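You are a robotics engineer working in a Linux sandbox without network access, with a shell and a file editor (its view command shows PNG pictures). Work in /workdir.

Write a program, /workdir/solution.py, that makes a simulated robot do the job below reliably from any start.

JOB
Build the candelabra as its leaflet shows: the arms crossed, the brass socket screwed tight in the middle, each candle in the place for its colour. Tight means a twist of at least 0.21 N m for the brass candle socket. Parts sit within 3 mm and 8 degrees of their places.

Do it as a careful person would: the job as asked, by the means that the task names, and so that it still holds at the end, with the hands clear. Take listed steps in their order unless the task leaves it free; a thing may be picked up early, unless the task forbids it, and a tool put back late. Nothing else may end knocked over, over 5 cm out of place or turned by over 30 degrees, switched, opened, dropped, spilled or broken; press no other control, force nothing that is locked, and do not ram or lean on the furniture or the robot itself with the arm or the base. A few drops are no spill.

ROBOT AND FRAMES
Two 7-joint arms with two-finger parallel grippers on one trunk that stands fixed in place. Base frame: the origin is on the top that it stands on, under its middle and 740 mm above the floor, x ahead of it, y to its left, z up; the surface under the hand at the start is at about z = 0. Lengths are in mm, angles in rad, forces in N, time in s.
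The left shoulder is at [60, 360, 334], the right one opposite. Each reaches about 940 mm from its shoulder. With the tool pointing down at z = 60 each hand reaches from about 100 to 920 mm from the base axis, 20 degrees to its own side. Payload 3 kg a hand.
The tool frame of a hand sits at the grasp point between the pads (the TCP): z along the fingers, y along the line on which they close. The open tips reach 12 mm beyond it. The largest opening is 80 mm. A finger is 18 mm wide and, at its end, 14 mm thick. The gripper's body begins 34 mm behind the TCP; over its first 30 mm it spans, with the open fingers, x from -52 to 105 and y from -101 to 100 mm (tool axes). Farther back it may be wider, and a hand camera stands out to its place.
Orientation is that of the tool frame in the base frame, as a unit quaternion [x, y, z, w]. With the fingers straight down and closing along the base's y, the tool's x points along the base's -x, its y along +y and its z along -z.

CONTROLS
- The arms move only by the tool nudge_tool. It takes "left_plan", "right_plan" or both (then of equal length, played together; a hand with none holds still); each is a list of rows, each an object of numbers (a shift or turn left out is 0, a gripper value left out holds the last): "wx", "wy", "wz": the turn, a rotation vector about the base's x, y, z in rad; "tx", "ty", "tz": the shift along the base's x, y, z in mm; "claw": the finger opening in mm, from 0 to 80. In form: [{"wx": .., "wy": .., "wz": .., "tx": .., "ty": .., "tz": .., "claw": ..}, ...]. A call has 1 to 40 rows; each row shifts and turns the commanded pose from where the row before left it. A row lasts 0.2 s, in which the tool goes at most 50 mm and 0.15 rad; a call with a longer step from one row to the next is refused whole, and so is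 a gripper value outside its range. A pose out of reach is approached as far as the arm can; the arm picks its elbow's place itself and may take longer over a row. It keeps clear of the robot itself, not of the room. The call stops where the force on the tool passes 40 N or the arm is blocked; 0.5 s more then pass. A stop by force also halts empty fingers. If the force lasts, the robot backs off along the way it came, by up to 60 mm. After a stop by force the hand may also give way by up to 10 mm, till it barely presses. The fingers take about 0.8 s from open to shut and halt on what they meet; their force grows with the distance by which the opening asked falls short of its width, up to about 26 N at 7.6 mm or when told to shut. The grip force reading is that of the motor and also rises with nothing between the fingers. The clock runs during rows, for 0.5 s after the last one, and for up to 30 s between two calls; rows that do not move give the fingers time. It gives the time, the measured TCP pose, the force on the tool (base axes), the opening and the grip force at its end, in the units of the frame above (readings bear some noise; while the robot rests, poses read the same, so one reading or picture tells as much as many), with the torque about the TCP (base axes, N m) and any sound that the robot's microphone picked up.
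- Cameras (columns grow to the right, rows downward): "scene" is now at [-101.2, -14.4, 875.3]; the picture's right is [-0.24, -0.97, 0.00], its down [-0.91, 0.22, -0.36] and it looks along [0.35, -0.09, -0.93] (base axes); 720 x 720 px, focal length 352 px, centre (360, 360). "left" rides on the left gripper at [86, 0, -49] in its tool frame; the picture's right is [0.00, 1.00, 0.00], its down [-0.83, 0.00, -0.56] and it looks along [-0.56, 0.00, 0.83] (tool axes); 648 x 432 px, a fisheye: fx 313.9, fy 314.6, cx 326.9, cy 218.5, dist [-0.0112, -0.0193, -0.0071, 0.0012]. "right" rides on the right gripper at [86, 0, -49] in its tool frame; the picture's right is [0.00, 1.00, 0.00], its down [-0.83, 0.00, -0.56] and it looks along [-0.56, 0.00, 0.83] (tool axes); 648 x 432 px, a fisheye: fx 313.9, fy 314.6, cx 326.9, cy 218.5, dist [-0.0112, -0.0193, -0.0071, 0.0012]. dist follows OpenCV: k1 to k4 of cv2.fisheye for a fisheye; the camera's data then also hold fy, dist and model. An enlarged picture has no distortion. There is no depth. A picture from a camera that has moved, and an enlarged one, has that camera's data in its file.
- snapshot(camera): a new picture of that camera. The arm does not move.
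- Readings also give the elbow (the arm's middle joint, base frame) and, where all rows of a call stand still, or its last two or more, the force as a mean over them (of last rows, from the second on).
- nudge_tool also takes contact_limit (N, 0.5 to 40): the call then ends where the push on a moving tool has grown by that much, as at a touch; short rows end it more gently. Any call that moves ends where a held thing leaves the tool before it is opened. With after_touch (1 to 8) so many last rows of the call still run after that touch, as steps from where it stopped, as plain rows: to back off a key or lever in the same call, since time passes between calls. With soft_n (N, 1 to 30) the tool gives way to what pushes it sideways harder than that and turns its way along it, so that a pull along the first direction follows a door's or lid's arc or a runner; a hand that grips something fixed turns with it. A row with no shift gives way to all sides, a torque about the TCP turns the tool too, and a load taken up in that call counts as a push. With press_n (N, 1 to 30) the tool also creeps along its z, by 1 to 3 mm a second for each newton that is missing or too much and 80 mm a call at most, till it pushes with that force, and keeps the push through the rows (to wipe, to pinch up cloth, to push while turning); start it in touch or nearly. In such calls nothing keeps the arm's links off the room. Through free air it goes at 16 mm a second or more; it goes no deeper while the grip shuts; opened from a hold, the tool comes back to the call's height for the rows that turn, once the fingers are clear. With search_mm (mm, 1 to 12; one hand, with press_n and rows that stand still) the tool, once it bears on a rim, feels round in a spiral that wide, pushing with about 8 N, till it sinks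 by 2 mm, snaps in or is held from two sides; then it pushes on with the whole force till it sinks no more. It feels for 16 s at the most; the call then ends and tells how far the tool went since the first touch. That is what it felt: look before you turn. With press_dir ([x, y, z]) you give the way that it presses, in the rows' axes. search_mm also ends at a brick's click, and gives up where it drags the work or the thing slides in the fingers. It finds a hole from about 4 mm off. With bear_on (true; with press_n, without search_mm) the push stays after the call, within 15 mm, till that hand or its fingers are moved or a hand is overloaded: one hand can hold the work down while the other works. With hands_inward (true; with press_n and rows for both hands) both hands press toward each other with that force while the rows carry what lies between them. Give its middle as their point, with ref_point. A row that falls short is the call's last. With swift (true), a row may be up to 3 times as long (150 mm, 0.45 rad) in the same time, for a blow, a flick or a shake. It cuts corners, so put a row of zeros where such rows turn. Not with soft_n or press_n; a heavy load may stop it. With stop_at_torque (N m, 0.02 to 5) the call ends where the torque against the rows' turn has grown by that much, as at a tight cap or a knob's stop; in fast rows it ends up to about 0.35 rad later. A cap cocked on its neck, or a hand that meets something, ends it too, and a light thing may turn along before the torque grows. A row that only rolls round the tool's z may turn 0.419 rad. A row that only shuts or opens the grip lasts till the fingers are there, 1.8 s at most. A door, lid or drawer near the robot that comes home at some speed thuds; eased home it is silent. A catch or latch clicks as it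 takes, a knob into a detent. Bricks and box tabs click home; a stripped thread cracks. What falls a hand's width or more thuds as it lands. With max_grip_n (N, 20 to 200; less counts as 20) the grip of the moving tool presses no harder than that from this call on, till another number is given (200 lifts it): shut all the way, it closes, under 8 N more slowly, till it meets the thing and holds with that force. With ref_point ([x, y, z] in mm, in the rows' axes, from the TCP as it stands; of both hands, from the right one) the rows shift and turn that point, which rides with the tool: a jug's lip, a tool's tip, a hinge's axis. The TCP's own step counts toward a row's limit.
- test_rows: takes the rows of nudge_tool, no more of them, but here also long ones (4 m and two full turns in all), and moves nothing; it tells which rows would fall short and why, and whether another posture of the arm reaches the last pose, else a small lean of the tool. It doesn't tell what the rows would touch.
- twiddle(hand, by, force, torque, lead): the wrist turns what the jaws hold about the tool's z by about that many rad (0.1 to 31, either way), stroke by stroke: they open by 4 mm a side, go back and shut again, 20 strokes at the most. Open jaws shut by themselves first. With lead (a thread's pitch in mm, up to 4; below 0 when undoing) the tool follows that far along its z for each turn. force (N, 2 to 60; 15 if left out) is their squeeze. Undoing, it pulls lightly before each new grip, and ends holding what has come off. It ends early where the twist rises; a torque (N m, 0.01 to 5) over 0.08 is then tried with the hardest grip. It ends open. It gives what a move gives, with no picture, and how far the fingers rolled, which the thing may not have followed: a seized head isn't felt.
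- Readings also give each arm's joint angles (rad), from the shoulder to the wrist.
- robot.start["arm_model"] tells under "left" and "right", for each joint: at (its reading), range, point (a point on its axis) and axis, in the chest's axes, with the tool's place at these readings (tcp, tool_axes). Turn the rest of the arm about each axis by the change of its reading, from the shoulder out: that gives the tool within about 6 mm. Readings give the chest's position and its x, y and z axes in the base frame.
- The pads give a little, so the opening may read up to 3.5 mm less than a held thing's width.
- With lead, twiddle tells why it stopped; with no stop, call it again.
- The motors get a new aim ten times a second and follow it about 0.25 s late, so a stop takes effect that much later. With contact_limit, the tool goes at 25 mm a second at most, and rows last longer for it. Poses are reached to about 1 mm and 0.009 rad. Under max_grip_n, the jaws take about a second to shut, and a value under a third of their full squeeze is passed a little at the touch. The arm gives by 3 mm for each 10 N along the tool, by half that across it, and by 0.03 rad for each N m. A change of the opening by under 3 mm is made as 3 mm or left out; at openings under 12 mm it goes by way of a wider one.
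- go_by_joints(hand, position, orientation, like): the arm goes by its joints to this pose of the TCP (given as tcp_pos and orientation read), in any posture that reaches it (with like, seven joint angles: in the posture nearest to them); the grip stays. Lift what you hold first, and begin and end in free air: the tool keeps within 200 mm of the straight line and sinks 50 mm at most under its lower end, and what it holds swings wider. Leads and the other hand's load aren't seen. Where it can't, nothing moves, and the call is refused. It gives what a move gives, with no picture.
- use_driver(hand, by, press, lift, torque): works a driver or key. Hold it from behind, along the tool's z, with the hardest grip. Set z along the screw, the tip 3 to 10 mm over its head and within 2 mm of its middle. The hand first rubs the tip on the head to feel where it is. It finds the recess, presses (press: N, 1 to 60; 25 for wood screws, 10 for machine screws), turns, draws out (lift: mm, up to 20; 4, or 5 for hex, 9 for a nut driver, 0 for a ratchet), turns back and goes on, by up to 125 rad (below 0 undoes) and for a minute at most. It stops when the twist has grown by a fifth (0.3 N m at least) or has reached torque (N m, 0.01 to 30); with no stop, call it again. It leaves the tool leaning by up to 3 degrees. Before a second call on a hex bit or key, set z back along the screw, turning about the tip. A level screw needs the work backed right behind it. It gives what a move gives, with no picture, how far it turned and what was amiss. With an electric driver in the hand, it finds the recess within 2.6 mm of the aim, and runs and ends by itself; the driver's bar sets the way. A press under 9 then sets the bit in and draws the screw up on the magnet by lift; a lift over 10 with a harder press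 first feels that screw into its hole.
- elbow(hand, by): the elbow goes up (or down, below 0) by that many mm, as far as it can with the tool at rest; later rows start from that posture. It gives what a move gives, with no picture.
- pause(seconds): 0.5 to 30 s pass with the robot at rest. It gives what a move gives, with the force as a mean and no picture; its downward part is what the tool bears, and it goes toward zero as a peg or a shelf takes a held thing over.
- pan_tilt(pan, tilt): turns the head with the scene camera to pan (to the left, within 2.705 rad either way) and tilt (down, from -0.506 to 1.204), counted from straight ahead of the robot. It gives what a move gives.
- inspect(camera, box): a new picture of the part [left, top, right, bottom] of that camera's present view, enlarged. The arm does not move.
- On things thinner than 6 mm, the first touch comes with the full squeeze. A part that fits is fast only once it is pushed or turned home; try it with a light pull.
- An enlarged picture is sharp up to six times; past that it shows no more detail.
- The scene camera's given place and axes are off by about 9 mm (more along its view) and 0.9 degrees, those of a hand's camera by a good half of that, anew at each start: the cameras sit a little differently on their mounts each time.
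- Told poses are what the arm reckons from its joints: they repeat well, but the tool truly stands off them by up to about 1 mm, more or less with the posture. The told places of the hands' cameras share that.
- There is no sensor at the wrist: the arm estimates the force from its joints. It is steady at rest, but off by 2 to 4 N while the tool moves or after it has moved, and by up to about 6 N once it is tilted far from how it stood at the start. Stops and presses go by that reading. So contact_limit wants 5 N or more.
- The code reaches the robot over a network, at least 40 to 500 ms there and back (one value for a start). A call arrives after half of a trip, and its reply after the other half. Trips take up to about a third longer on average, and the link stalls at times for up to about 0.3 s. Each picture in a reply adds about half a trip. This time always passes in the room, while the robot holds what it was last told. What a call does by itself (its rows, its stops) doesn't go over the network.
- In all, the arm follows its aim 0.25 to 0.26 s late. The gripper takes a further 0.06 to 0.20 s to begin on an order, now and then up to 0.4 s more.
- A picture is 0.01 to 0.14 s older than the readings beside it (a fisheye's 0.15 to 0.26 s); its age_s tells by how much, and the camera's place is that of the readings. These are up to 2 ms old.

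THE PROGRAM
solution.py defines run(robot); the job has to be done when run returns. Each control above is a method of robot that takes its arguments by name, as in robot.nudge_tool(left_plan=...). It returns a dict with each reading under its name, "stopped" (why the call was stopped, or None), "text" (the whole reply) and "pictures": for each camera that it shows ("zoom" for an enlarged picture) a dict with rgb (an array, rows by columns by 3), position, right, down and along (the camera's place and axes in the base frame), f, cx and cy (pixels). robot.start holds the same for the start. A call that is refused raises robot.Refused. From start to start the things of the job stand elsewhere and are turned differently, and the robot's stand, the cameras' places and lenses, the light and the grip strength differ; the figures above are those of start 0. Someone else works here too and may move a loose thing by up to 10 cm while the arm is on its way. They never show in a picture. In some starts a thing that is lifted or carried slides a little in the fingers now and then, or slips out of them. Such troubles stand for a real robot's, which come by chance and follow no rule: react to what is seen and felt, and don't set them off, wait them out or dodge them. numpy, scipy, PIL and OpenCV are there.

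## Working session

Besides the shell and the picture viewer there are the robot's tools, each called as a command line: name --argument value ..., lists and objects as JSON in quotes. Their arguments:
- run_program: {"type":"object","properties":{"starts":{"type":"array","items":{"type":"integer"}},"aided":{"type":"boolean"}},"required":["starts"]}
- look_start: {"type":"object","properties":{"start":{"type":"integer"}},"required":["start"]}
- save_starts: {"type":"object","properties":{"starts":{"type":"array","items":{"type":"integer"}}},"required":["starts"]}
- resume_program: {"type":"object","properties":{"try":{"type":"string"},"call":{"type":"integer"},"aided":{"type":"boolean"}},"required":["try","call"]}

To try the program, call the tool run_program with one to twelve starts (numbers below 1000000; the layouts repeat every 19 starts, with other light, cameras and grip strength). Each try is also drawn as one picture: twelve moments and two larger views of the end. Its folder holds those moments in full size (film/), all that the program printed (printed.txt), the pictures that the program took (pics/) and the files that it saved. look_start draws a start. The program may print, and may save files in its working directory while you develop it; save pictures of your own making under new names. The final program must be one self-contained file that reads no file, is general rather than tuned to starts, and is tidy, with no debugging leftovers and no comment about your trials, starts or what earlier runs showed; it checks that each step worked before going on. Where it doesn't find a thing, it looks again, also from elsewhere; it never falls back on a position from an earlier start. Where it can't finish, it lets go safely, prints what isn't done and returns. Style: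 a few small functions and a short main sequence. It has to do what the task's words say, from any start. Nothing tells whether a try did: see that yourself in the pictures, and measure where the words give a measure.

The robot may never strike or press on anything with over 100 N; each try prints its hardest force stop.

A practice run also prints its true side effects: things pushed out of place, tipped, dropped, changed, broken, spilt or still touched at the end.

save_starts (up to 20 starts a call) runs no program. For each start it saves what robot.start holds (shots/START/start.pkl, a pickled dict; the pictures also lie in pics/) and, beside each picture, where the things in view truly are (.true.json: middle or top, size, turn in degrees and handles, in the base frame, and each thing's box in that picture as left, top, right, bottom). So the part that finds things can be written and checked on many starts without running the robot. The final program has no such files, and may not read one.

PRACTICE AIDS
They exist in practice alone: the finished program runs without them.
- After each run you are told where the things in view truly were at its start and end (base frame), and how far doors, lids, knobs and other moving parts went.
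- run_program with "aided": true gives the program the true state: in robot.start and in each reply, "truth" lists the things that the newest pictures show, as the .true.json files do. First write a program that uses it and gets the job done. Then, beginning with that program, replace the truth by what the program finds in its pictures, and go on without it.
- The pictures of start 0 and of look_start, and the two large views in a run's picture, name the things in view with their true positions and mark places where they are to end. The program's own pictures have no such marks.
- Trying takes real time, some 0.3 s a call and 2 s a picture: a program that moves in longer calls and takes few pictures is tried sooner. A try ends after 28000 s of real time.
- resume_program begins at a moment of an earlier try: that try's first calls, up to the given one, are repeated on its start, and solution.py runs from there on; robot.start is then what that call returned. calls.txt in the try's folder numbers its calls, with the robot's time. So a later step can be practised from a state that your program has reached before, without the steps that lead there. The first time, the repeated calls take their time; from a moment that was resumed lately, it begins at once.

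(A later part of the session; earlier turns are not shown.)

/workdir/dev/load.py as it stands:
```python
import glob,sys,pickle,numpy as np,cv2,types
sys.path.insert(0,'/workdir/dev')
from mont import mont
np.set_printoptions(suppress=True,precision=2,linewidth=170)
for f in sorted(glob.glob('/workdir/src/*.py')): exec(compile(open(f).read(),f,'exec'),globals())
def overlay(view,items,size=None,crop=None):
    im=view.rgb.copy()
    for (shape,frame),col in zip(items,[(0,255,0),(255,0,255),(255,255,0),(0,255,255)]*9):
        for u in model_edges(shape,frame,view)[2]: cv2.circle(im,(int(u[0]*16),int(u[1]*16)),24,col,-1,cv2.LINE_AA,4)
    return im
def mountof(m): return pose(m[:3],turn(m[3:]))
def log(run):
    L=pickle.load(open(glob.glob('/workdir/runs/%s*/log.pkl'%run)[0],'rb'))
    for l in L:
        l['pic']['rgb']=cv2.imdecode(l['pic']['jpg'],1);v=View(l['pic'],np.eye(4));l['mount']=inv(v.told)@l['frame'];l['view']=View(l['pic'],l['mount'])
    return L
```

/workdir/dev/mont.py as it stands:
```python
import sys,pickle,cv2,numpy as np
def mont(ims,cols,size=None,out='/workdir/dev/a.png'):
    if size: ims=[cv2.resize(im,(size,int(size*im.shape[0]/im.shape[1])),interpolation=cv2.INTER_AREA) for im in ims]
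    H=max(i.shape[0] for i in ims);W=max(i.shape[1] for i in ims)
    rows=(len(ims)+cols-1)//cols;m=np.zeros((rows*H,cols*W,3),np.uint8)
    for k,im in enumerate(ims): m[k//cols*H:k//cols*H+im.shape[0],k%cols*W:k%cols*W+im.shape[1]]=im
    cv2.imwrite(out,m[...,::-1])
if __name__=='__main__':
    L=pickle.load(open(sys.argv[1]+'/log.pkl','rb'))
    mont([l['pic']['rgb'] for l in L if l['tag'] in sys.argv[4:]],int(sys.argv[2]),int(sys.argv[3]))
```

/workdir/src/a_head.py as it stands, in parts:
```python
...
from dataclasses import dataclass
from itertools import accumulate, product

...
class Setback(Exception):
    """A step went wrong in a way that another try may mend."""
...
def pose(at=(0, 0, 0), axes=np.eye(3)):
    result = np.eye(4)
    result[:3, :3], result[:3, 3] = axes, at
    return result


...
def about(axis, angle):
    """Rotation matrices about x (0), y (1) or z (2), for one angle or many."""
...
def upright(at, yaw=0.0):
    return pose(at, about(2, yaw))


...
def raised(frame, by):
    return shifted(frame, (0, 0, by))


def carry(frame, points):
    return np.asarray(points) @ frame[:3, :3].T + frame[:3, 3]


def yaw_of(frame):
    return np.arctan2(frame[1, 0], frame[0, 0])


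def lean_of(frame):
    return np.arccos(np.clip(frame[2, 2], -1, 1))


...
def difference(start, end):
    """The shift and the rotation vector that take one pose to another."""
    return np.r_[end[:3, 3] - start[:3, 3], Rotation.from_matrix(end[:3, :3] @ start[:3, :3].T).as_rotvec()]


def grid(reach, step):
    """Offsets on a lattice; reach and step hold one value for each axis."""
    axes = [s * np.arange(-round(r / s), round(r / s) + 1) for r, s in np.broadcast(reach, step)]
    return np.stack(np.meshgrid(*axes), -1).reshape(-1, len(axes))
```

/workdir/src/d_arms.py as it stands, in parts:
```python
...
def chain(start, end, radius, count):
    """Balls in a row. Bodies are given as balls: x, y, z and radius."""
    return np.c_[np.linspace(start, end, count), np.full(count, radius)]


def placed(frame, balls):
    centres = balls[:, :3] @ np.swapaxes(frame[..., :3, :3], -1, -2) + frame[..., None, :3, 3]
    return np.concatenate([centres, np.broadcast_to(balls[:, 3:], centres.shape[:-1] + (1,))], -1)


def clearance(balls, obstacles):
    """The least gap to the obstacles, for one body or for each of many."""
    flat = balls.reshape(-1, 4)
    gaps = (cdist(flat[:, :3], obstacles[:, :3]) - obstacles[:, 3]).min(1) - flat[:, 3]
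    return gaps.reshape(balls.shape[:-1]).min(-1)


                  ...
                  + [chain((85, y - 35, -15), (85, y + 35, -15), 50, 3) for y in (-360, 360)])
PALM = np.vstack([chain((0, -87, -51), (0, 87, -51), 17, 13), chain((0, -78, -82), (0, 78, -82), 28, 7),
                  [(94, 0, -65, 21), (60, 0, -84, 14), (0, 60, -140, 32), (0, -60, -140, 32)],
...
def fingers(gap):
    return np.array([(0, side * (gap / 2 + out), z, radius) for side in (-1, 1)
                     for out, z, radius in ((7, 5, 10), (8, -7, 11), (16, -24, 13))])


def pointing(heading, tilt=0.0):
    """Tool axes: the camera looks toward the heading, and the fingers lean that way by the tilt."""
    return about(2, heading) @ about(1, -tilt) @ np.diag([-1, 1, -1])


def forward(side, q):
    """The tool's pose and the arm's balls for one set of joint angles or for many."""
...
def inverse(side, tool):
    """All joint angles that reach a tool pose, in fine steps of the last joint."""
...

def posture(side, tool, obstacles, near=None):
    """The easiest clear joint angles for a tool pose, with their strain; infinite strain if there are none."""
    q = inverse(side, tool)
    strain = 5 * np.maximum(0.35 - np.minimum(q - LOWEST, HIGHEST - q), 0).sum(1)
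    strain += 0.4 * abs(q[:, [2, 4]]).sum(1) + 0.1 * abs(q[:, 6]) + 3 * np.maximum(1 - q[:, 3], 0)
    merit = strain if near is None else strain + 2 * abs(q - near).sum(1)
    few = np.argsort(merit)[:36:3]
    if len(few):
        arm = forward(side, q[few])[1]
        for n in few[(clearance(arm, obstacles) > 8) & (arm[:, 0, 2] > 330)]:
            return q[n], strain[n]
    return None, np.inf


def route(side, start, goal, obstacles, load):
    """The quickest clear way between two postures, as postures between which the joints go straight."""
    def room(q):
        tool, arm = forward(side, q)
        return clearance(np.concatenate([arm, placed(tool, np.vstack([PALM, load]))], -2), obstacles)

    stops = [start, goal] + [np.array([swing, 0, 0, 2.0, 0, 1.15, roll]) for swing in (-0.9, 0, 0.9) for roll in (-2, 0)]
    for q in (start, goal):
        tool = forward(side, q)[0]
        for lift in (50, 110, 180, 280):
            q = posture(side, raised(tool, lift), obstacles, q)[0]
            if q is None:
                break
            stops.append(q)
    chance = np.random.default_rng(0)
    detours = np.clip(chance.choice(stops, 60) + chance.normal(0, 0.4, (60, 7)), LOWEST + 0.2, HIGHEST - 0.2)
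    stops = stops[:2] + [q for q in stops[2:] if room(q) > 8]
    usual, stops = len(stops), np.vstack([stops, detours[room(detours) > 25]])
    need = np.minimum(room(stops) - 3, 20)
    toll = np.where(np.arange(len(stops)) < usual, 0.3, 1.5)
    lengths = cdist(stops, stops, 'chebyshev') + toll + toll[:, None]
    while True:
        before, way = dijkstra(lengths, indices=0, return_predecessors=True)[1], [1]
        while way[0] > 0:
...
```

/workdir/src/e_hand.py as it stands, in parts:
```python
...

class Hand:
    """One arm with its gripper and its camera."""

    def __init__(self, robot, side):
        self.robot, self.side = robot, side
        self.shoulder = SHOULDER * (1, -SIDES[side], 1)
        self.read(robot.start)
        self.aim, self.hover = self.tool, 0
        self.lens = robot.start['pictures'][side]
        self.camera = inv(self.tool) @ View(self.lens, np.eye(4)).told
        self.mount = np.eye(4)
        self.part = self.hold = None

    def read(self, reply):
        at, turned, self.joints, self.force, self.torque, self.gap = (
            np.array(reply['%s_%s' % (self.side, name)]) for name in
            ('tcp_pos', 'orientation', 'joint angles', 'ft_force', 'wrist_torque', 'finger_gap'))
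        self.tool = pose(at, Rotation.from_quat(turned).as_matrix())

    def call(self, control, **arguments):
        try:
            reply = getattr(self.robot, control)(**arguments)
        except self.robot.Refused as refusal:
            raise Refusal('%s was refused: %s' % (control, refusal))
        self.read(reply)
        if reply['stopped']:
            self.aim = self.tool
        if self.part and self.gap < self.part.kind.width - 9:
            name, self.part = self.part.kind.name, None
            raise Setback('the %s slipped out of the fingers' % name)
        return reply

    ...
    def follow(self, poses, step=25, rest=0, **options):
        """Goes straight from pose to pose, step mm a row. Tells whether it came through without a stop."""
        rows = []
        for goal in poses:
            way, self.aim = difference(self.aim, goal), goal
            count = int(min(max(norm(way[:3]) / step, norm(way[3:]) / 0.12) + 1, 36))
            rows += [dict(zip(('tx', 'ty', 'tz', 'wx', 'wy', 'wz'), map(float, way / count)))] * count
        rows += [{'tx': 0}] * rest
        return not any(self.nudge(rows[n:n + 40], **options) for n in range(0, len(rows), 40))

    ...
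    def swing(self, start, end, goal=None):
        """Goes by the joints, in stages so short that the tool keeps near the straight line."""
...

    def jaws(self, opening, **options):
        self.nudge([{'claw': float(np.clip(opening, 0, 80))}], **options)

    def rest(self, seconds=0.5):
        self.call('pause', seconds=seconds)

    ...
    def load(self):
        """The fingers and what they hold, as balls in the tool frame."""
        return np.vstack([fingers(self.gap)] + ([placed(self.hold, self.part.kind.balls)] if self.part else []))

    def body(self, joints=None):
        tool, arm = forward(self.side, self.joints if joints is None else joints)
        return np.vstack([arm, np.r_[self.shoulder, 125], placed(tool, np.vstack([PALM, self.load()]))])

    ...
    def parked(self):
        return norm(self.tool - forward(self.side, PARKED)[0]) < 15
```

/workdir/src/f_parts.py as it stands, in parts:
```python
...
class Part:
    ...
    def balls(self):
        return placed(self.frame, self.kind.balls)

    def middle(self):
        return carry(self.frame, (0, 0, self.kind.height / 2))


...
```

```bash
cd /workdir; cp -r src dev/src_015; cat > dev/ed.py <<'EOF'
def sub(f,a,b):
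    f='/workdir/src/'+f+'.py';s=open(f).read(); assert s.count(a)==1,(f,a,s.count(a)); open(f,'w').write(s.replace(a,b))
def cut(f,a,b,new):
    f='/workdir/src/'+f+'.py';s=open(f).read(); i=s.index(a); j=s.index(b,i) if b else len(s); open(f,'w').write(s[:i]+new+s[j:])
EOF
cd dev; python - <<'EOF'
from ed import *
sub('a_head','accumulate, product','accumulate, islice, product')
sub('d_arms','''PALM = np''','''COLUMNS = {side: chain((60, 360 * sign, 30), (60, 360 * sign, 334), 76, 7) for side, sign in SIDES.items()}
PALM = np''')
cut('d_arms','def posture','def route','''def own_room(side, tool, arm):
    """How far the wrist and the palm stay outside the margins that the robot keeps around its bases."""
    palm = clearance(placed(tool, PALM), np.vstack(list(COLUMNS.values())))
    return np.minimum(clearance(arm[..., 1:2, :], COLUMNS[side]) - 94, palm - 28)


def posture(side, tool, obstacles, near=None):
    """The easiest clear joint angles for a tool pose, with their strain; infinite strain if there are none."""
    q = inverse(side, tool)[::2]
    if len(q):
        arm = forward(side, q)[1]
        room = own_room(side, tool, arm)
        strain = 5 * np.maximum(0.35 - np.minimum(q - LOWEST, HIGHEST - q), 0).sum(1) + 0.1 * np.maximum(20 - room, 0)
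        strain += 0.4 * abs(q[:, [2, 4]]).sum(1) + 0.1 * abs(q[:, 6]) + 3 * np.maximum(1 - q[:, 3], 0)
        order = np.argsort(strain if near is None else strain + 2 * abs(q - near).sum(1))
        few = order[((room > -15) & (arm[:, 0, 2] > 330))[order]][:24:2]
        for n in few[clearance(arm[few], obstacles) > 8] if len(few) else ():
            return q[n], strain[n]
    return None, np.inf


''')
sub('d_arms','''        return clearance(np.concatenate([arm, placed(tool, np.vstack([PALM, load]))], -2), obstacles)
''','''        body = np.concatenate([arm, placed(tool, np.vstack([PALM, load]))], -2)
        return np.minimum(clearance(body, obstacles), own_room(side, tool, arm) + 10)
''')
# hand
sub('e_hand','''        self.part = self.hold = None
''','''        self.part = self.hold = None
        self.verdicts = {}
''')
sub('e_hand','''        if reply['stopped']:
            self.aim = self.tool
''','''        reply['stopped'] = reply['stopped'] or 'out of reach' in reply['text']
        if reply['stopped']:
            self.aim = self.tool
''')
sub('e_hand','''[dict(zip(('tx', 'ty', 'tz', 'wx', 'wy', 'wz'), map(float, way / count)))]''','[row(way / count)]')
sub('e_hand','''class Hand:''','''def row(step):
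    return dict(zip(('tx', 'ty', 'tz', 'wx', 'wy', 'wz'), map(float, step)))


class Hand:''')
sub('e_hand','''    def jaws(self''','''    def reaches(self, tool):
        """Asks the robot whether any posture of this arm reaches a pose."""
        if label(tool) not in self.verdicts:
            reply = self.robot.test_rows(**{self.side + '_plan': [row(difference(self.aim, tool))]})
            self.verdicts[label(tool)] = 'no clear posture' not in reply['text']
        return self.verdicts[label(tool)]

    def jaws(self''')
sub('a_head','''def grid(''','''def label(frame):
    return (np.round(frame, 2) + 0.0).tobytes()


def grid(''')
EOF
cat > ../src/g_cell.py <<'EOF'
# ---------------------------------------------------------------- planning moves

HEADINGS = np.arange(24) * np.pi / 12
TILTS = (0, 0.25, 0.5, -0.25, -0.5, -0.7)
HOVER = 50
NOTHING = np.zeros((0, 4))


class Cell:
    """The two hands and what is known to stand on the table."""

    def __init__(self, robot):
        self.hands = [Hand(robot, side) for side in SIDES]
        self.room = np.vstack([TRUNK, chain((560, -760, 150), (560, 760, 150), 150, 28), (600 + FAR, 0, 0, FAR)])
        self.parts, self.handled = [], None
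        self.chance = np.random.default_rng(0)
        self.setbacks, self.site_ready = 0, False

    @property
    def foot(self):
        return next((part for part in self.parts if part.kind is FOOT), None)

    def put_foot(self, frame):
        """Notes where the foot stands, with all that is seated on it."""
        change = upright(frame[:3, 3] * (1, 1, 0), yaw_of(frame)) @ inv(self.foot.frame)
        for part in self.built():
            part.frame = change @ part.frame

    def built(self):
        return [part for part in self.parts if part.seat or part.kind is FOOT]

    def seated(self, seat):
        return next((part for part in self.parts if part.seat is seat), None)

    def place(self, seat):
        """Where a seat is now. The arms have some play on the stem."""
        arm = seat.arm and self.seated(seat.arm)
        return (arm.frame @ inv(seat.arm.place) if arm else self.foot.frame) @ seat.place

    def loose(self, kind):
        return [part for part in self.parts if part.kind is kind and not part.seat]

    def missing(self):
        needed = Counter([FOOT, RACK] + [seat.kind for seat in STEPS])
        return list((needed - Counter(part.kind for part in self.parts)).elements())

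    def ready_first(self):
        return sorted(self.hands, key=Hand.parked)

    def other(self, hand):
        return self.hands[hand is self.hands[0]]

    def things(self, *without):
        """The balls of the room and of the parts on the table."""
        return np.vstack([self.room] + [part.balls() for part in self.parts if part not in without])

    def obstacles(self, hand, *without):
        """What stands in a hand's way while the other arm is parked."""
        return np.vstack([self.things(hand.part, *without), self.other(hand).body(PARKED)])


def travel(cell, hand, q, goal=None):
    """Takes an arm to a posture by a clear way."""
    obstacles = np.vstack([TABLE, cell.things(*(part.part for part in cell.hands)), cell.other(hand).body()])
    way = route(hand.side, hand.joints, q, obstacles, hand.load(), cell.chance)
    for n in range(1, len(way)):
        hand.swing(way[n - 1], way[n], goal if n == len(way) - 1 else None)
    hand.hover = hand.aim[2, 3]


def park(cell, hand):
    if not hand.parked():
        travel(cell, hand, PARKED)


def visit(cell, hand, tool):
    """Takes a hand to a pose in free air, if it can get there."""
    obstacles = np.vstack([TABLE, cell.obstacles(hand)])
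    q, strain = posture(hand.side, tool, obstacles, hand.joints)
    if strain > 3 or clearance(placed(tool, np.vstack([PALM, hand.load()])), obstacles) < 15:
        return False
    park(cell, cell.other(hand))
    if not hand.reaches(tool):
        return False
    travel(cell, hand, q, tool)
    hand.rest()
    return True


class Reach:
    """Rates tool poses that a hand comes down to from a hover, among given obstacles."""

    def __init__(self, cell, hand, obstacles, gap, hover, touched=TABLE):
        self.cell, self.hand, self.obstacles, self.hover = cell, hand, obstacles, hover
        self.body, self.touched, self.known = np.vstack([PALM, fingers(gap)]), touched, {}

    def __call__(self, tool):
        if label(tool) not in self.known:
            self.known[label(tool)] = self.rate(tool)
        return self.known[label(tool)]

    def rate(self, tool):
        """The cost of a tool pose, and the posture for the hover."""
        side, way = self.hand.side, np.array([raised(tool, z) for z in np.linspace(0, self.hover, 4)])
        room = clearance(placed(way, self.body), self.obstacles).min()
        if min(room, clearance(placed(tool, PALM), self.touched)) < 3:
            return np.inf, None
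        obstacles = np.vstack([TABLE, self.obstacles])
        low, low_strain = posture(side, tool, obstacles)
        high, high_strain = (None, np.inf) if low is None else posture(side, way[-1], obstacles, low)
        if high is None or abs(high - low).max() > 0.9:
            return np.inf, None
        cost = max(low_strain, high_strain) + 0.12 * max(25 - room, 0) + 1.2 * (np.pi - lean_of(tool))
        return cost + 0.05 * abs(high - self.hand.joints).max() + self.cell.setbacks * self.cell.chance.random(), high


def grasps(part, tilts):
    """Tool poses that hold a part by its sides, with the finger tips off the table."""
    kind, axis, rolls = part.kind, part.frame[:3, 2], [0]
    if kind is FOOT:
        headings = yaw_of(part.frame) + HEADINGS[::6]
    elif kind.keyed:
        headings = yaw_of(part.frame) + np.add.outer((0, np.pi), (-0.5, -0.25, 0, 0.25, 0.5)).ravel()
    elif part.lies():
        headings, rolls = np.arctan2(axis[1], axis[0]) + HEADINGS[::12], (0, -0.25, 0.25)
    else:
        headings = HEADINGS
    for heading, tilt, roll in product(headings, tilts, rolls):
        pads = carry(part.frame, (0, 0, kind.grip))
        pads[2] = max(pads[2], 9 * (np.cos(tilt) + abs(np.sin(tilt))) + 1.8)
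        yield pose(pads, pointing(heading) @ about(0, roll) @ about(1, -tilt)) @ pose((0, 0, -3 - 20 * abs(roll)))


def poses_of(kind, frame):
    """The poses in which a part fills the same place."""
    return [frame @ upright((0, 0, 0), yaw) for yaw in ((0, np.pi) if kind.keyed else HEADINGS)]


def seat_reach(cell, hand, seat):
    obstacles = cell.obstacles(hand)
    beside = obstacles[norm(obstacles[:, :2] - cell.place(seat)[:2, 3], axis=1) > 17]
    return Reach(cell, hand, beside, seat.kind.width + 12, seat.entry - seat.drop + 75)


def seat_cost(cell, hand, seat):
    reach = seat_reach(cell, hand, seat)
    return min(reach(tool)[0] for tool in grasps(Part(seat.kind, raised(cell.place(seat), seat.drop)), [0]))


@dataclass
class Move:
    cost: float
    hand: Hand
    part: Part
    grasp: np.ndarray       # the tool in the frame of the part
    pick: np.ndarray        # posture over the part
    goal: np.ndarray        # the part's pose when it is let go
    put: np.ndarray         # posture over the goal

    def stops(self):
        ends = [(self.goal, self.put)] + ([] if self.hand.part else [(self.part.frame, self.pick)])
        return [tool for frame, q in ends for tool in (frame @ self.grasp, forward(self.hand.side, q)[0])]


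def picks(cell, hand, part, tilts, extra=NOTHING):
    """The ways in which an empty hand can get hold of a part: cost, grasp and the posture over it."""
    obstacles = np.vstack([cell.obstacles(hand, part), extra])
    reach = Reach(cell, hand, obstacles, part.kind.width + 16, HOVER, np.vstack([TABLE, part.balls()]))
    rated = [(*reach(tool), inv(part.frame) @ tool) for tool in grasps(part, tilts)]
    return [(cost + 0.4 * hand.parked(), grasp, over) for cost, over, grasp in rated if over is not None]


def holds(cell, hand, part, tilts):
    """The picks of a part; while a part is held, only that hold."""
    if hand.part is part:
        return [(0, inv(hand.hold), hand.joints)]
    return [] if hand.part or cell.other(hand).part else picks(cell, hand, part, tilts)


def moves(part, ways, goals, put):
    """The moves that join one of the ways to hold a part with one of its goals."""
    for (pick_cost, grasp, over_part), goal in product(ways, goals):
        put_cost, over_goal = put(goal @ grasp)
        if over_goal is not None:
            yield Move(pick_cost + put_cost + 0.15 * abs(over_goal - over_part).max(), put.hand, part, grasp, over_part, goal, over_goal)


def cheapest(cell, found):
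    """The cheapest move that the robot says it can make, or None. The hand that it does not need is parked."""
    for move in sorted(found, key=lambda move: move.cost):
        park(cell, cell.other(move.hand))
        if all(map(move.hand.reaches, move.stops())):
            return move


def plan_seating(cell, seat):
    """The best way to take a part straight from above and seat it, or None."""
    goals = poses_of(seat.kind, raised(cell.place(seat), seat.drop))
    found = []
    for hand in cell.hands:
        put = seat_reach(cell, hand, seat)
        for part in cell.loose(seat.kind):
            if not part.lies():
                found += moves(part, holds(cell, hand, part, [0]), goals, put)
    return cheapest(cell, found)


def finished(foot, seats=STEPS):
    """The balls of the candelabra on a foot."""
    return np.vstack([placed(foot, FOOT.balls)] + [placed(foot @ seat.place, seat.kind.balls) for seat in seats])


def hemmed_in(cell, part, hands):
    """Tells whether none of the hands could take a part straight from above once the candelabra has grown."""
    seats = STEPS[:max(n for n, seat in enumerate(STEPS) if seat.kind is part.kind)]
    ways = [way for hand in hands for way in picks(cell, hand, part, [0], finished(cell.foot.frame, seats))]
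    return part.lies() or all(cost > 4 for cost, _, _ in ways)


def rehearse(cell, foot):
    """How hard it is to reach all seats, and the candles in the rack, with the foot in this pose."""
    trial, cost = copy(cell), 0
    trial.parts = [part for part in cell.parts if part.kind in (RACK, *CANDLES)]
    if clearance(finished(foot), trial.things()) < 12:
        return np.inf
    trial.parts.append(Part(FOOT, foot))
    if any(hemmed_in(trial, part, cell.hands) for kind in CANDLES for part in trial.loose(kind)):
        return np.inf
    for seat in STEPS:
        cost = max(cost, min(seat_cost(trial, hand, seat) for hand in cell.hands))
        trial.parts.append(Part(seat.kind, trial.place(seat), seat))
    return cost


def free_spots(cell, part, obstacles):
    """A few places on the table with much room around them, the nearer the better."""
    spots = grid((200, 400), 20) + (370, 0)
    obstacles = obstacles[obstacles[:, 2] - obstacles[:, 3] < 250]
    gaps, way = cdist(spots, obstacles[:, :2]) - obstacles[:, 3], norm(spots - part.frame[:2, 3], axis=1)
    size = (norm(part.kind.balls[:, :2], axis=1) + part.kind.balls[:, 3]).max()
    tall = obstacles[:, 2] + obstacles[:, 3] > 55
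    merit = np.minimum(gaps.min(1) - size, 40) + np.minimum(gaps[:, tall].min(1), 220 if part is cell.foot else 130) / 2
    merit -= 0.03 * way + 0.5 * np.maximum(300 - cdist(spots, [(60, 360), (60, -360)]).min(1), 0)
    for _ in range(12):
        best = merit.argmax()
        yield np.r_[spots[best], 0]
        merit[norm(spots - spots[best], axis=1) < 70] = -np.inf


def plan_setting_aside(cell, part, suits):
    """The best way to stand a part on a free spot that suits; failing that, to put it anywhere for another go."""
    kind = part.kind
    ways = {hand: holds(cell, hand, part, TILTS) for hand in cell.hands}
    obstacles = np.vstack([cell.things(*cell.built()) if part is cell.foot else cell.things(part)]
                          + [finished(cell.foot.frame, STEPS[:4])] * (part is not cell.foot))
    spots = list(free_spots(cell, part, obstacles))
    standing, lying = pose(), pose((0, 0, kind.width / 2), about(1, np.pi / 2))
    for stance, choosy in [(standing, True), (standing, False)] + [(lying, False)] * part.lies():
        for spot in spots:
            goals = [upright(spot, yaw) @ stance for yaw in HEADINGS]
            goals = [goal for goal in goals if clearance(placed(goal, kind.balls), obstacles) > 8]
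            if goals and (not choosy or suits(goals[0])):
                move = cheapest(cell, [move for hand in cell.hands for move in moves(
                    part, ways[hand], goals, Reach(cell, hand, cell.obstacles(hand, part), kind.width + 16, HOVER))])
                if move:
                    return move
    raise Setback('no way to move the ' + kind.name)
EOF
python - <<'EOF'
from ed import *
sub('g_cell','*(part.part for part in cell.hands)','hand.part, cell.other(hand).part')
sub('d_arms','def route(side, start, goal, obstacles, load):','def route(side, start, goal, obstacles, load, chance):')
sub('d_arms','''    chance = np.random.default_rng(0)
''','')
sub('f_parts','''    def middle(self):''','''    def lies(self):
        return lean_of(self.frame) > 0.6

    def middle(self):''')
EOF
python - <<'EOF'
from load import *
for h,t in((0.3,0.5),(2,-.7)): print(np.allclose(pointing(h)@about(1,-t),pointing(h,t)),np.allclose(pointing(h)@about(1,t),pointing(h,t)))
EOF
```

```text
True False
True False
```

```bash
cd /workdir; wc -l src/*; cat src/a_head.py src/b_shapes.py
```

```text
   91 src/a_head.py
  113 src/b_shapes.py
  146 src/c_vision.py
  139 src/d_arms.py
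  116 src/e_hand.py
   89 src/f_parts.py
  267 src/g_cell.py
  142 src/h_work.py
  179 src/i_survey.py
   35 src/j_calibrate.py
   71 src/k_main.py
 1388 total
"""Builds the candelabra of the leaflet with two arms and their hand cameras.

Lengths are in mm, angles in rad. A pose is a 4 x 4 matrix in the base frame.
"""
from collections import Counter
from copy import copy
from dataclasses import dataclass
from itertools import accumulate, islice, product

import cv2
import numpy as np
from numpy.linalg import inv, norm
from scipy.optimize import least_squares
from scipy.sparse.csgraph import dijkstra
from scipy.spatial.distance import cdist
from scipy.spatial.transform import Rotation


class Setback(Exception):
    """A step went wrong in a way that another try may mend."""


class Refusal(Setback):
    """The robot would not carry out a call."""


# ---------------------------------------------------------------- geometry

def pose(at=(0, 0, 0), axes=np.eye(3)):
    result = np.eye(4)
    result[:3, :3], result[:3, 3] = axes, at
    return result


def turn(vector):
    return Rotation.from_rotvec(vector).as_matrix()


def about(axis, angle):
    """Rotation matrices about x (0), y (1) or z (2), for one angle or many."""
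    i, j = (axis + 1) % 3, (axis + 2) % 3
    result = np.zeros(np.shape(angle) + (3, 3))
    result[..., axis, axis] = 1
    result[..., i, i] = result[..., j, j] = np.cos(angle)
    result[..., j, i], result[..., i, j] = np.sin(angle), -np.sin(angle)
    return result


def upright(at, yaw=0.0):
    return pose(at, about(2, yaw))


def shifted(frame, by):
    return pose(frame[:3, 3] + by, frame[:3, :3])


def raised(frame, by):
    return shifted(frame, (0, 0, by))


def carry(frame, points):
    return np.asarray(points) @ frame[:3, :3].T + frame[:3, 3]


def yaw_of(frame):
    return np.arctan2(frame[1, 0], frame[0, 0])


def lean_of(frame):
    return np.arccos(np.clip(frame[2, 2], -1, 1))


def unit(vectors):
    return vectors / np.maximum(norm(vectors, axis=-1, keepdims=True), 1e-9)


def difference(start, end):
    """The shift and the rotation vector that take one pose to another."""
    return np.r_[end[:3, 3] - start[:3, 3], Rotation.from_matrix(end[:3, :3] @ start[:3, :3].T).as_rotvec()]


def label(frame):
    return (np.round(frame, 2) + 0.0).tobytes()


def grid(reach, step):
    """Offsets on a lattice; reach and step hold one value for each axis."""
    axes = [s * np.arange(-round(r / s), round(r / s) + 1) for r, s in np.broadcast(reach, step)]
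    return np.stack(np.meshgrid(*axes), -1).reshape(-1, len(axes))


# ---------------------------------------------------------------- shapes of the parts

def ring(radius, z):
    """Points and tangents of a level circle."""
    angle = np.linspace(0, 2 * np.pi, int(np.clip(4 * radius, 24, 60)), endpoint=False)
    c, s = np.cos(angle), np.sin(angle)
    return np.c_[radius * c, radius * s, z + 0 * c], np.c_[-s, c, 0 * c]


def line(start, end):
    count = int(np.clip(norm(end - start), 8, 30))
    return np.linspace(start, end, count + 4)[2:-2], np.tile(unit(end - start), (count, 1))


def joined(edges):
    return tuple(map(np.vstack, zip(*edges)))


class Turned:
    """A round solid. Outside and bore are profiles of (radius, height); rims are its sharp circles."""

    def __init__(self, outside, rims, bore=((0, 0),)):
        self.outside, self.bore = np.array(outside, float).T, np.array(bore, float).T
        self.rims = joined([ring(*rim) for rim in rims])

    def holds(self, points):
        radius, z = norm(points[..., :2], axis=-1), points[..., 2]
        outer = np.interp(z, *self.outside[::-1], left=0, right=0)
        return (radius < outer - 0.15) & (radius > np.interp(z, *self.bore[::-1]) - 0.01)

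    def edges(self, eye):
        """The rims, and the outline where the lines of sight graze the solid."""
        z = np.linspace(*self.outside[1, [0, -1]], 26)[1:-1]
        below, radius, above = (np.interp(z + dz, *self.outside[::-1]) for dz in (-0.01, 0, 0.01))
        slope = (above - below) / 0.02
        cosine = (radius + slope * (eye[2] - z)) / max(norm(eye[:2]), 1e-6)
        z, radius, slope, cosine = (np.tile(v[abs(cosine) < 1], 2) for v in (z, radius, slope, cosine))
        angle = np.arctan2(eye[1], eye[0]) + np.arccos(cosine) * np.repeat([1, -1], len(z) // 2)
        points = np.c_[radius * np.cos(angle), radius * np.sin(angle), z]
        tangents = unit(np.cross(np.c_[np.cos(angle), np.sin(angle), -slope], eye - points))
        return joined([self.rims, (points, tangents)])


class Block:
    """A box around the z axis. Only the edges of its top are looked for."""

    def __init__(self, length, width, bottom, top):
        self.low, self.high = np.array([-length / 2, -width / 2, bottom]), np.array([length / 2, width / 2, top])
        corners = self.high * np.array([(1, 1, 1), (-1, 1, 1), (-1, -1, 1), (1, -1, 1)])
        self.lines = joined(map(line, corners, np.roll(corners, 1, 0)))

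    def holds(self, points):
        return ((points > self.low + 0.05) & (points < self.high - 0.05)).all(-1)

    def edges(self, eye):
        return self.lines


class Sheet:
    """A leaning sheet that stands on the y axis. Its bottom edge and the lower part of its sides are looked for."""

    def __init__(self, width, slant):
        left = np.array([0, width / 2, 0])
        self.lines = joined([line(left, 0 * left), line(-left, 0 * left), line(left, left + slant / 2), line(-left, slant / 2 - left)])

    def holds(self, points):
        return np.zeros(points.shape[:-1], bool)

    def edges(self, eye):
        return self.lines


class Compound:
    """Solids in a row, each given with its place along x."""

    def __init__(self, *pieces):
        self.pieces = [(solid, np.array([x, 0, 0])) for solid, x in pieces]

    def holds(self, points):
        return np.any([solid.holds(points - at) for solid, at in self.pieces], 0)

    def edges(self, eye):
        found = [(solid.edges(eye - at), at) for solid, at in self.pieces]
        return joined([(points + at, tangents) for (points, tangents), at in found])


def socket_shape(cup, mouth):
    return Turned([(11.5, 0), (11.5, 3), (8, 6), (8, 11), (cup - 0.9, 15), (cup, 19), (cup, 36.3), (cup + 1, 38.5), (cup + 1, 40)],
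                  [(11.5, 0), (11.5, 3), (8, 6), (4.2, 0), (cup - 0.9, 15), (cup + 1, 40), (mouth, 40)],
                  [(4.2, 0), (4.2, 14), (0, 14.1), (0, 18), (mouth - 1, 18.1), (mouth - 1, 38), (mouth, 40)])


def bead_shape(face, belly, height):
    z = np.linspace(0, height, 13)
    radius = np.sqrt(belly ** 2 - (belly ** 2 - face ** 2) * (2 * z / height - 1) ** 2)
    return Turned(np.c_[radius, z], product((face, 6.33), (0, height)), [(6.33, 0)])


def arm_shape(reach):
    return Compound((HUB, 0), (Block(9.7, 9.7, 5, 9), 0), (Block(2 * reach, 10.6, 0, 8.3), 0), (ARM_END, reach), (ARM_END, -reach))


BASE = Turned([(54.7, 0), (54.7, 5.7), (46, 11), (44.2, 13.6), (20, 22), (14, 26), (15, 29.5)], [(54.7, 5.7), (44.25, 13.6), (15, 29.5)])
THREAD = Turned([(3.98, 120), (3.98, 132.3), (3, 134)], [(3, 134)])
HUB = Turned([(13.96, 0), (13.96, 9)], [(13.96, 0), (13.96, 9)])
PIN = Turned([(3.96, 3), (3.96, 14.3), (2.8, 16)], [(2.8, 16)])
ARM_END = Turned([(12, 0), (12, 8.2), (11.3, 9), (3.96, 9.01), (3.96, 23.3), (2.8, 25)], [(11.9, 0), (11.55, 8.6), (2.8, 25)])
DISH = Turned([(22.9, 0), (22.9, 9)], [(22.92, 9), (21.57, 9), (4.54, 3)], [(4.5, 0), (4.5, 3), (21.6, 3.5), (21.6, 9)])
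RING = Turned([(11.9, 0), (11.9, 11.5), (11.45, 12)], [(11.87, 0.2), (11.44, 12), (6.81, 12)], [(6.4, 11.5), (6.81, 12)])
TAPER = Turned([(10.5, 0), (10.5, 78), (4, 89), (0.6, 90), (0.6, 98)], [(10.5, 0), (10.5, 78)])
STEM = Compound((Block(8.82, 8.82, 29.5, 119.5), 0), (THREAD, 0))
SLANT = np.array([160, 0, 277])
LEAFLET = Sheet(425, SLANT)
```

```bash
cd /workdir; cat src/c_vision.py
```

```text
# ---------------------------------------------------------------- fitting shapes to pictures

class View:
    """A picture with its camera; mount is the camera's true pose in its told one."""

    def __init__(self, picture, mount):
        axes = np.column_stack([picture['right'], picture['down'], picture['along']])
        self.told = pose(picture['position'], Rotation.from_matrix(axes).as_matrix())
        self.frame = self.told @ mount
        self.eye = self.frame[:3, 3]
        self.rgb = picture['rgb']
        self.focus = np.array([picture['f'], picture.get('fy', picture['f'])])
        self.centre = np.array([picture['cx'], picture['cy']])
        self.fisheye = picture['dist'] if picture.get('model') == 'fisheye' else None
        self.blurs = {}
        self.cover = np.zeros((0, 4))

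    def bent(self, angle):
        """Distance from the picture's centre, in focal lengths, of a ray at this angle."""
        if self.fisheye is None:
            return np.tan(np.minimum(angle, 1.5))
        return angle * (1 + sum(k * angle ** (2 * n + 2) for n, k in enumerate(self.fisheye)))

    def project(self, points):
        local = (points - self.eye) @ self.frame[:3, :3]
        if self.fisheye is None:
            return self.centre + self.focus * local[..., :2] / np.maximum(local[..., 2:], 1)
        angle = np.arctan2(norm(local[..., :2], axis=-1, keepdims=True), local[..., 2:])
        return self.centre + self.focus * unit(local[..., :2]) * self.bent(np.minimum(angle, 1.35))

    def rays(self, pixels):
        flat = (pixels - self.centre) / self.focus
        angles = np.linspace(0, 1.35, 2000)
        angle = np.interp(norm(flat, axis=-1, keepdims=True), self.bent(angles), angles)
        return np.concatenate([unit(flat) * np.sin(angle), np.cos(angle)], -1) @ self.frame[:3, :3].T

    def on_level(self, pixels, z):
        rays = self.rays(pixels)
        return self.eye + rays * (z - self.eye[2]) / np.minimum(rays[..., 2:], -0.02)

    def shows(self, pixels):
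        return ((pixels > 2) & (pixels < np.array(self.rgb.shape[1::-1]) - 3)).all(-1)

    def covered(self, points):
        """Marks the points that lie in or behind a ball of the cover."""
        rays, centres = unit(points - self.eye), self.cover[:, :3] - self.eye
        depth = np.clip(rays @ centres.T, 0, norm(points - self.eye, axis=1, keepdims=True))
        return (norm(depth[..., None] * rays[:, None] - centres, axis=2) < self.cover[:, 3]).any(1)

    def pixels_per_mm(self, point):
        return self.focus[0] / norm(point - self.eye)

    def edge_map(self, blur):
        """The structure tensor (xx, xy, yy) of the colours, scaled to the height of a step."""
        blur = round(max(blur, 0.8), 1)
        if blur not in self.blurs:
            smooth = cv2.GaussianBlur(self.rgb.astype(np.float32), (0, 0), blur) * (1.25 * np.hypot(blur, 0.8))
            dx, dy = (cv2.Sobel(smooth, -1, a, 1 - a, ksize=1) for a in (1, 0))
            self.blurs[blur] = np.dstack([(a * b).mean(2) for a, b in ((dx, dx), (dx, dy), (dy, dy))])
        return self.blurs[blur]

    def contrast(self, pixels, normals, blur):
        """Height of the step in colour across the normals, less that along them."""
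        maps = pixels.astype(np.float32)
        xx, xy, yy = cv2.split(cv2.remap(self.edge_map(blur), maps, None, cv2.INTER_LINEAR))
        nx, ny = normals[..., 0], normals[..., 1]
        across = np.maximum(xx * nx * nx + 2 * xy * nx * ny + yy * ny * ny, 0)
        return np.maximum(np.sqrt(across) - 1.5 * np.sqrt(np.maximum(xx + yy - across, 0)), 0)


def model_edges(shape, frame, view):
    """The shape's edges that the view shows: points, tangents, pixels and normals in the picture."""
    eye = carry(inv(frame), view.eye)
    points, tangents = shape.edges(eye)
    hidden = shape.holds(points[:, None] + np.geomspace(0.6, 90, 24)[:, None] * unit(eye - points)[:, None]).any(1)
    points, tangents = carry(frame, points[~hidden]), tangents[~hidden] @ frame[:3, :3].T
    pixels = view.project(points)
    along = unit(view.project(points + 0.01 * tangents) - pixels)
    keep = view.shows(pixels) & ~view.covered(points)
    return points[keep], tangents[keep], pixels[keep], along[keep, ::-1] * (1, -1)


def likely_poses(shape, frames, view, offsets, blur_mm, count):
    """The few shifted frames whose edges fall best on edges of the picture."""
    peaks = []
    for frame in frames:
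        points, _, _, normals = model_edges(shape, frame, view)
        if len(points) < 12:
            continue
        every = slice(None, None, len(points) // 120 + 1)
        blur = blur_mm * view.pixels_per_mm(frame[:3, 3])
        contrast = np.vstack([view.contrast(view.project(points[every] + some[:, None]), normals[every], blur)
                              for some in np.array_split(offsets, len(offsets) // 4000 + 1)])
        score = (contrast / (contrast + 15)).mean(1)
        for _ in range(count):
            best = score.argmax()
            peaks.append((score[best], shifted(frame, offsets[best])))
            score[norm(offsets - offsets[best], axis=1) <= 3 * blur_mm] = -1
    return [frame for score, frame in sorted(peaks, key=lambda peak: -peak[0])[:count] if score > 0]


def edge_residuals(shape, frame, view, window):
    """For each model edge: its distance from the nearest strong edge, and how a move changes that."""
    points, tangents, pixels, normals = model_edges(shape, frame, view)
    if not len(points):
        return np.zeros(0), np.zeros((0, 6))
    scale = view.pixels_per_mm(frame[:3, 3])
    width = max(window * scale, 2)
    steps = np.linspace(-width, width, 25)
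    contrast = view.contrast(pixels[:, None] + steps[:, None] * normals[:, None], normals[:, None], 0.12 * scale)
    before, here, after = contrast[:, :-2], contrast[:, 1:-1], contrast[:, 2:]
    merit = np.sqrt(here) * np.exp(-(steps[1:-1] / width) ** 2) * ((here >= before) & (here >= after) & (here > 6))
    pick = np.arange(len(points)), merit.argmax(1)
    bend = np.minimum(before - 2 * here + after, -1e-6)[pick]
    found = steps[pick[1] + 1] + (steps[1] - steps[0]) * np.clip(0.5 * (before - after)[pick] / bend, -1, 1)
    planes = unit(np.cross(view.rays(pixels + found[:, None] * normals), tangents))
    distance = np.where(merit[pick] > 0, ((points - view.eye) * planes).sum(1), 99)
    return distance, np.hstack([planes, np.cross(points - frame[:3, 3], planes)])


def refine(shape, frame, views, slack, axes=np.eye(3), windows=(0.9, 0.7, 0.5, 0.4, 0.4)):
    """Moves the frame till its edges fit. Slack tells how far it may shift along and turn about the axes."""
    freedom = np.kron(np.eye(2), axes) * slack
    grain = max(1.0, 4 / min(view.pixels_per_mm(frame[:3, 3]) for view in views))
    moved, weight = np.zeros(6), np.zeros(1)
    for window in grain * np.array(windows):
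        distance, slope = map(np.concatenate, zip(*(edge_residuals(shape, frame, v, window) for v in views)))
        if len(distance) < 12:
            return frame, 0.0
        slope, step = slope @ freedom, np.zeros(6)
        for _ in range(3):
            weight = 1 / (1 + ((distance + slope @ step) / (0.4 * window)) ** 2) ** 2
            trust = weight / 0.3 ** 2
            step = -np.linalg.solve((slope.T * trust) @ slope + np.eye(6), slope.T @ (trust * distance) + moved)
        moved += step
        change = freedom @ step
        frame = pose(frame[:3, 3] + change[:3], turn(change[3:]) @ frame[:3, :3])
    return frame, weight.mean()


def fit(shape, frames, view, offsets, slack, axes=np.eye(3), blur_mm=0.4):
    """Searches the offsets from the frames for the shape. Gives its pose and the share of its edges seen."""
    found = [refine(shape, frame, [view], slack, axes) for frame in likely_poses(shape, frames, view, offsets, blur_mm, 3)]
    return max(found, key=lambda result: result[1], default=(frames[0], 0.0))
```

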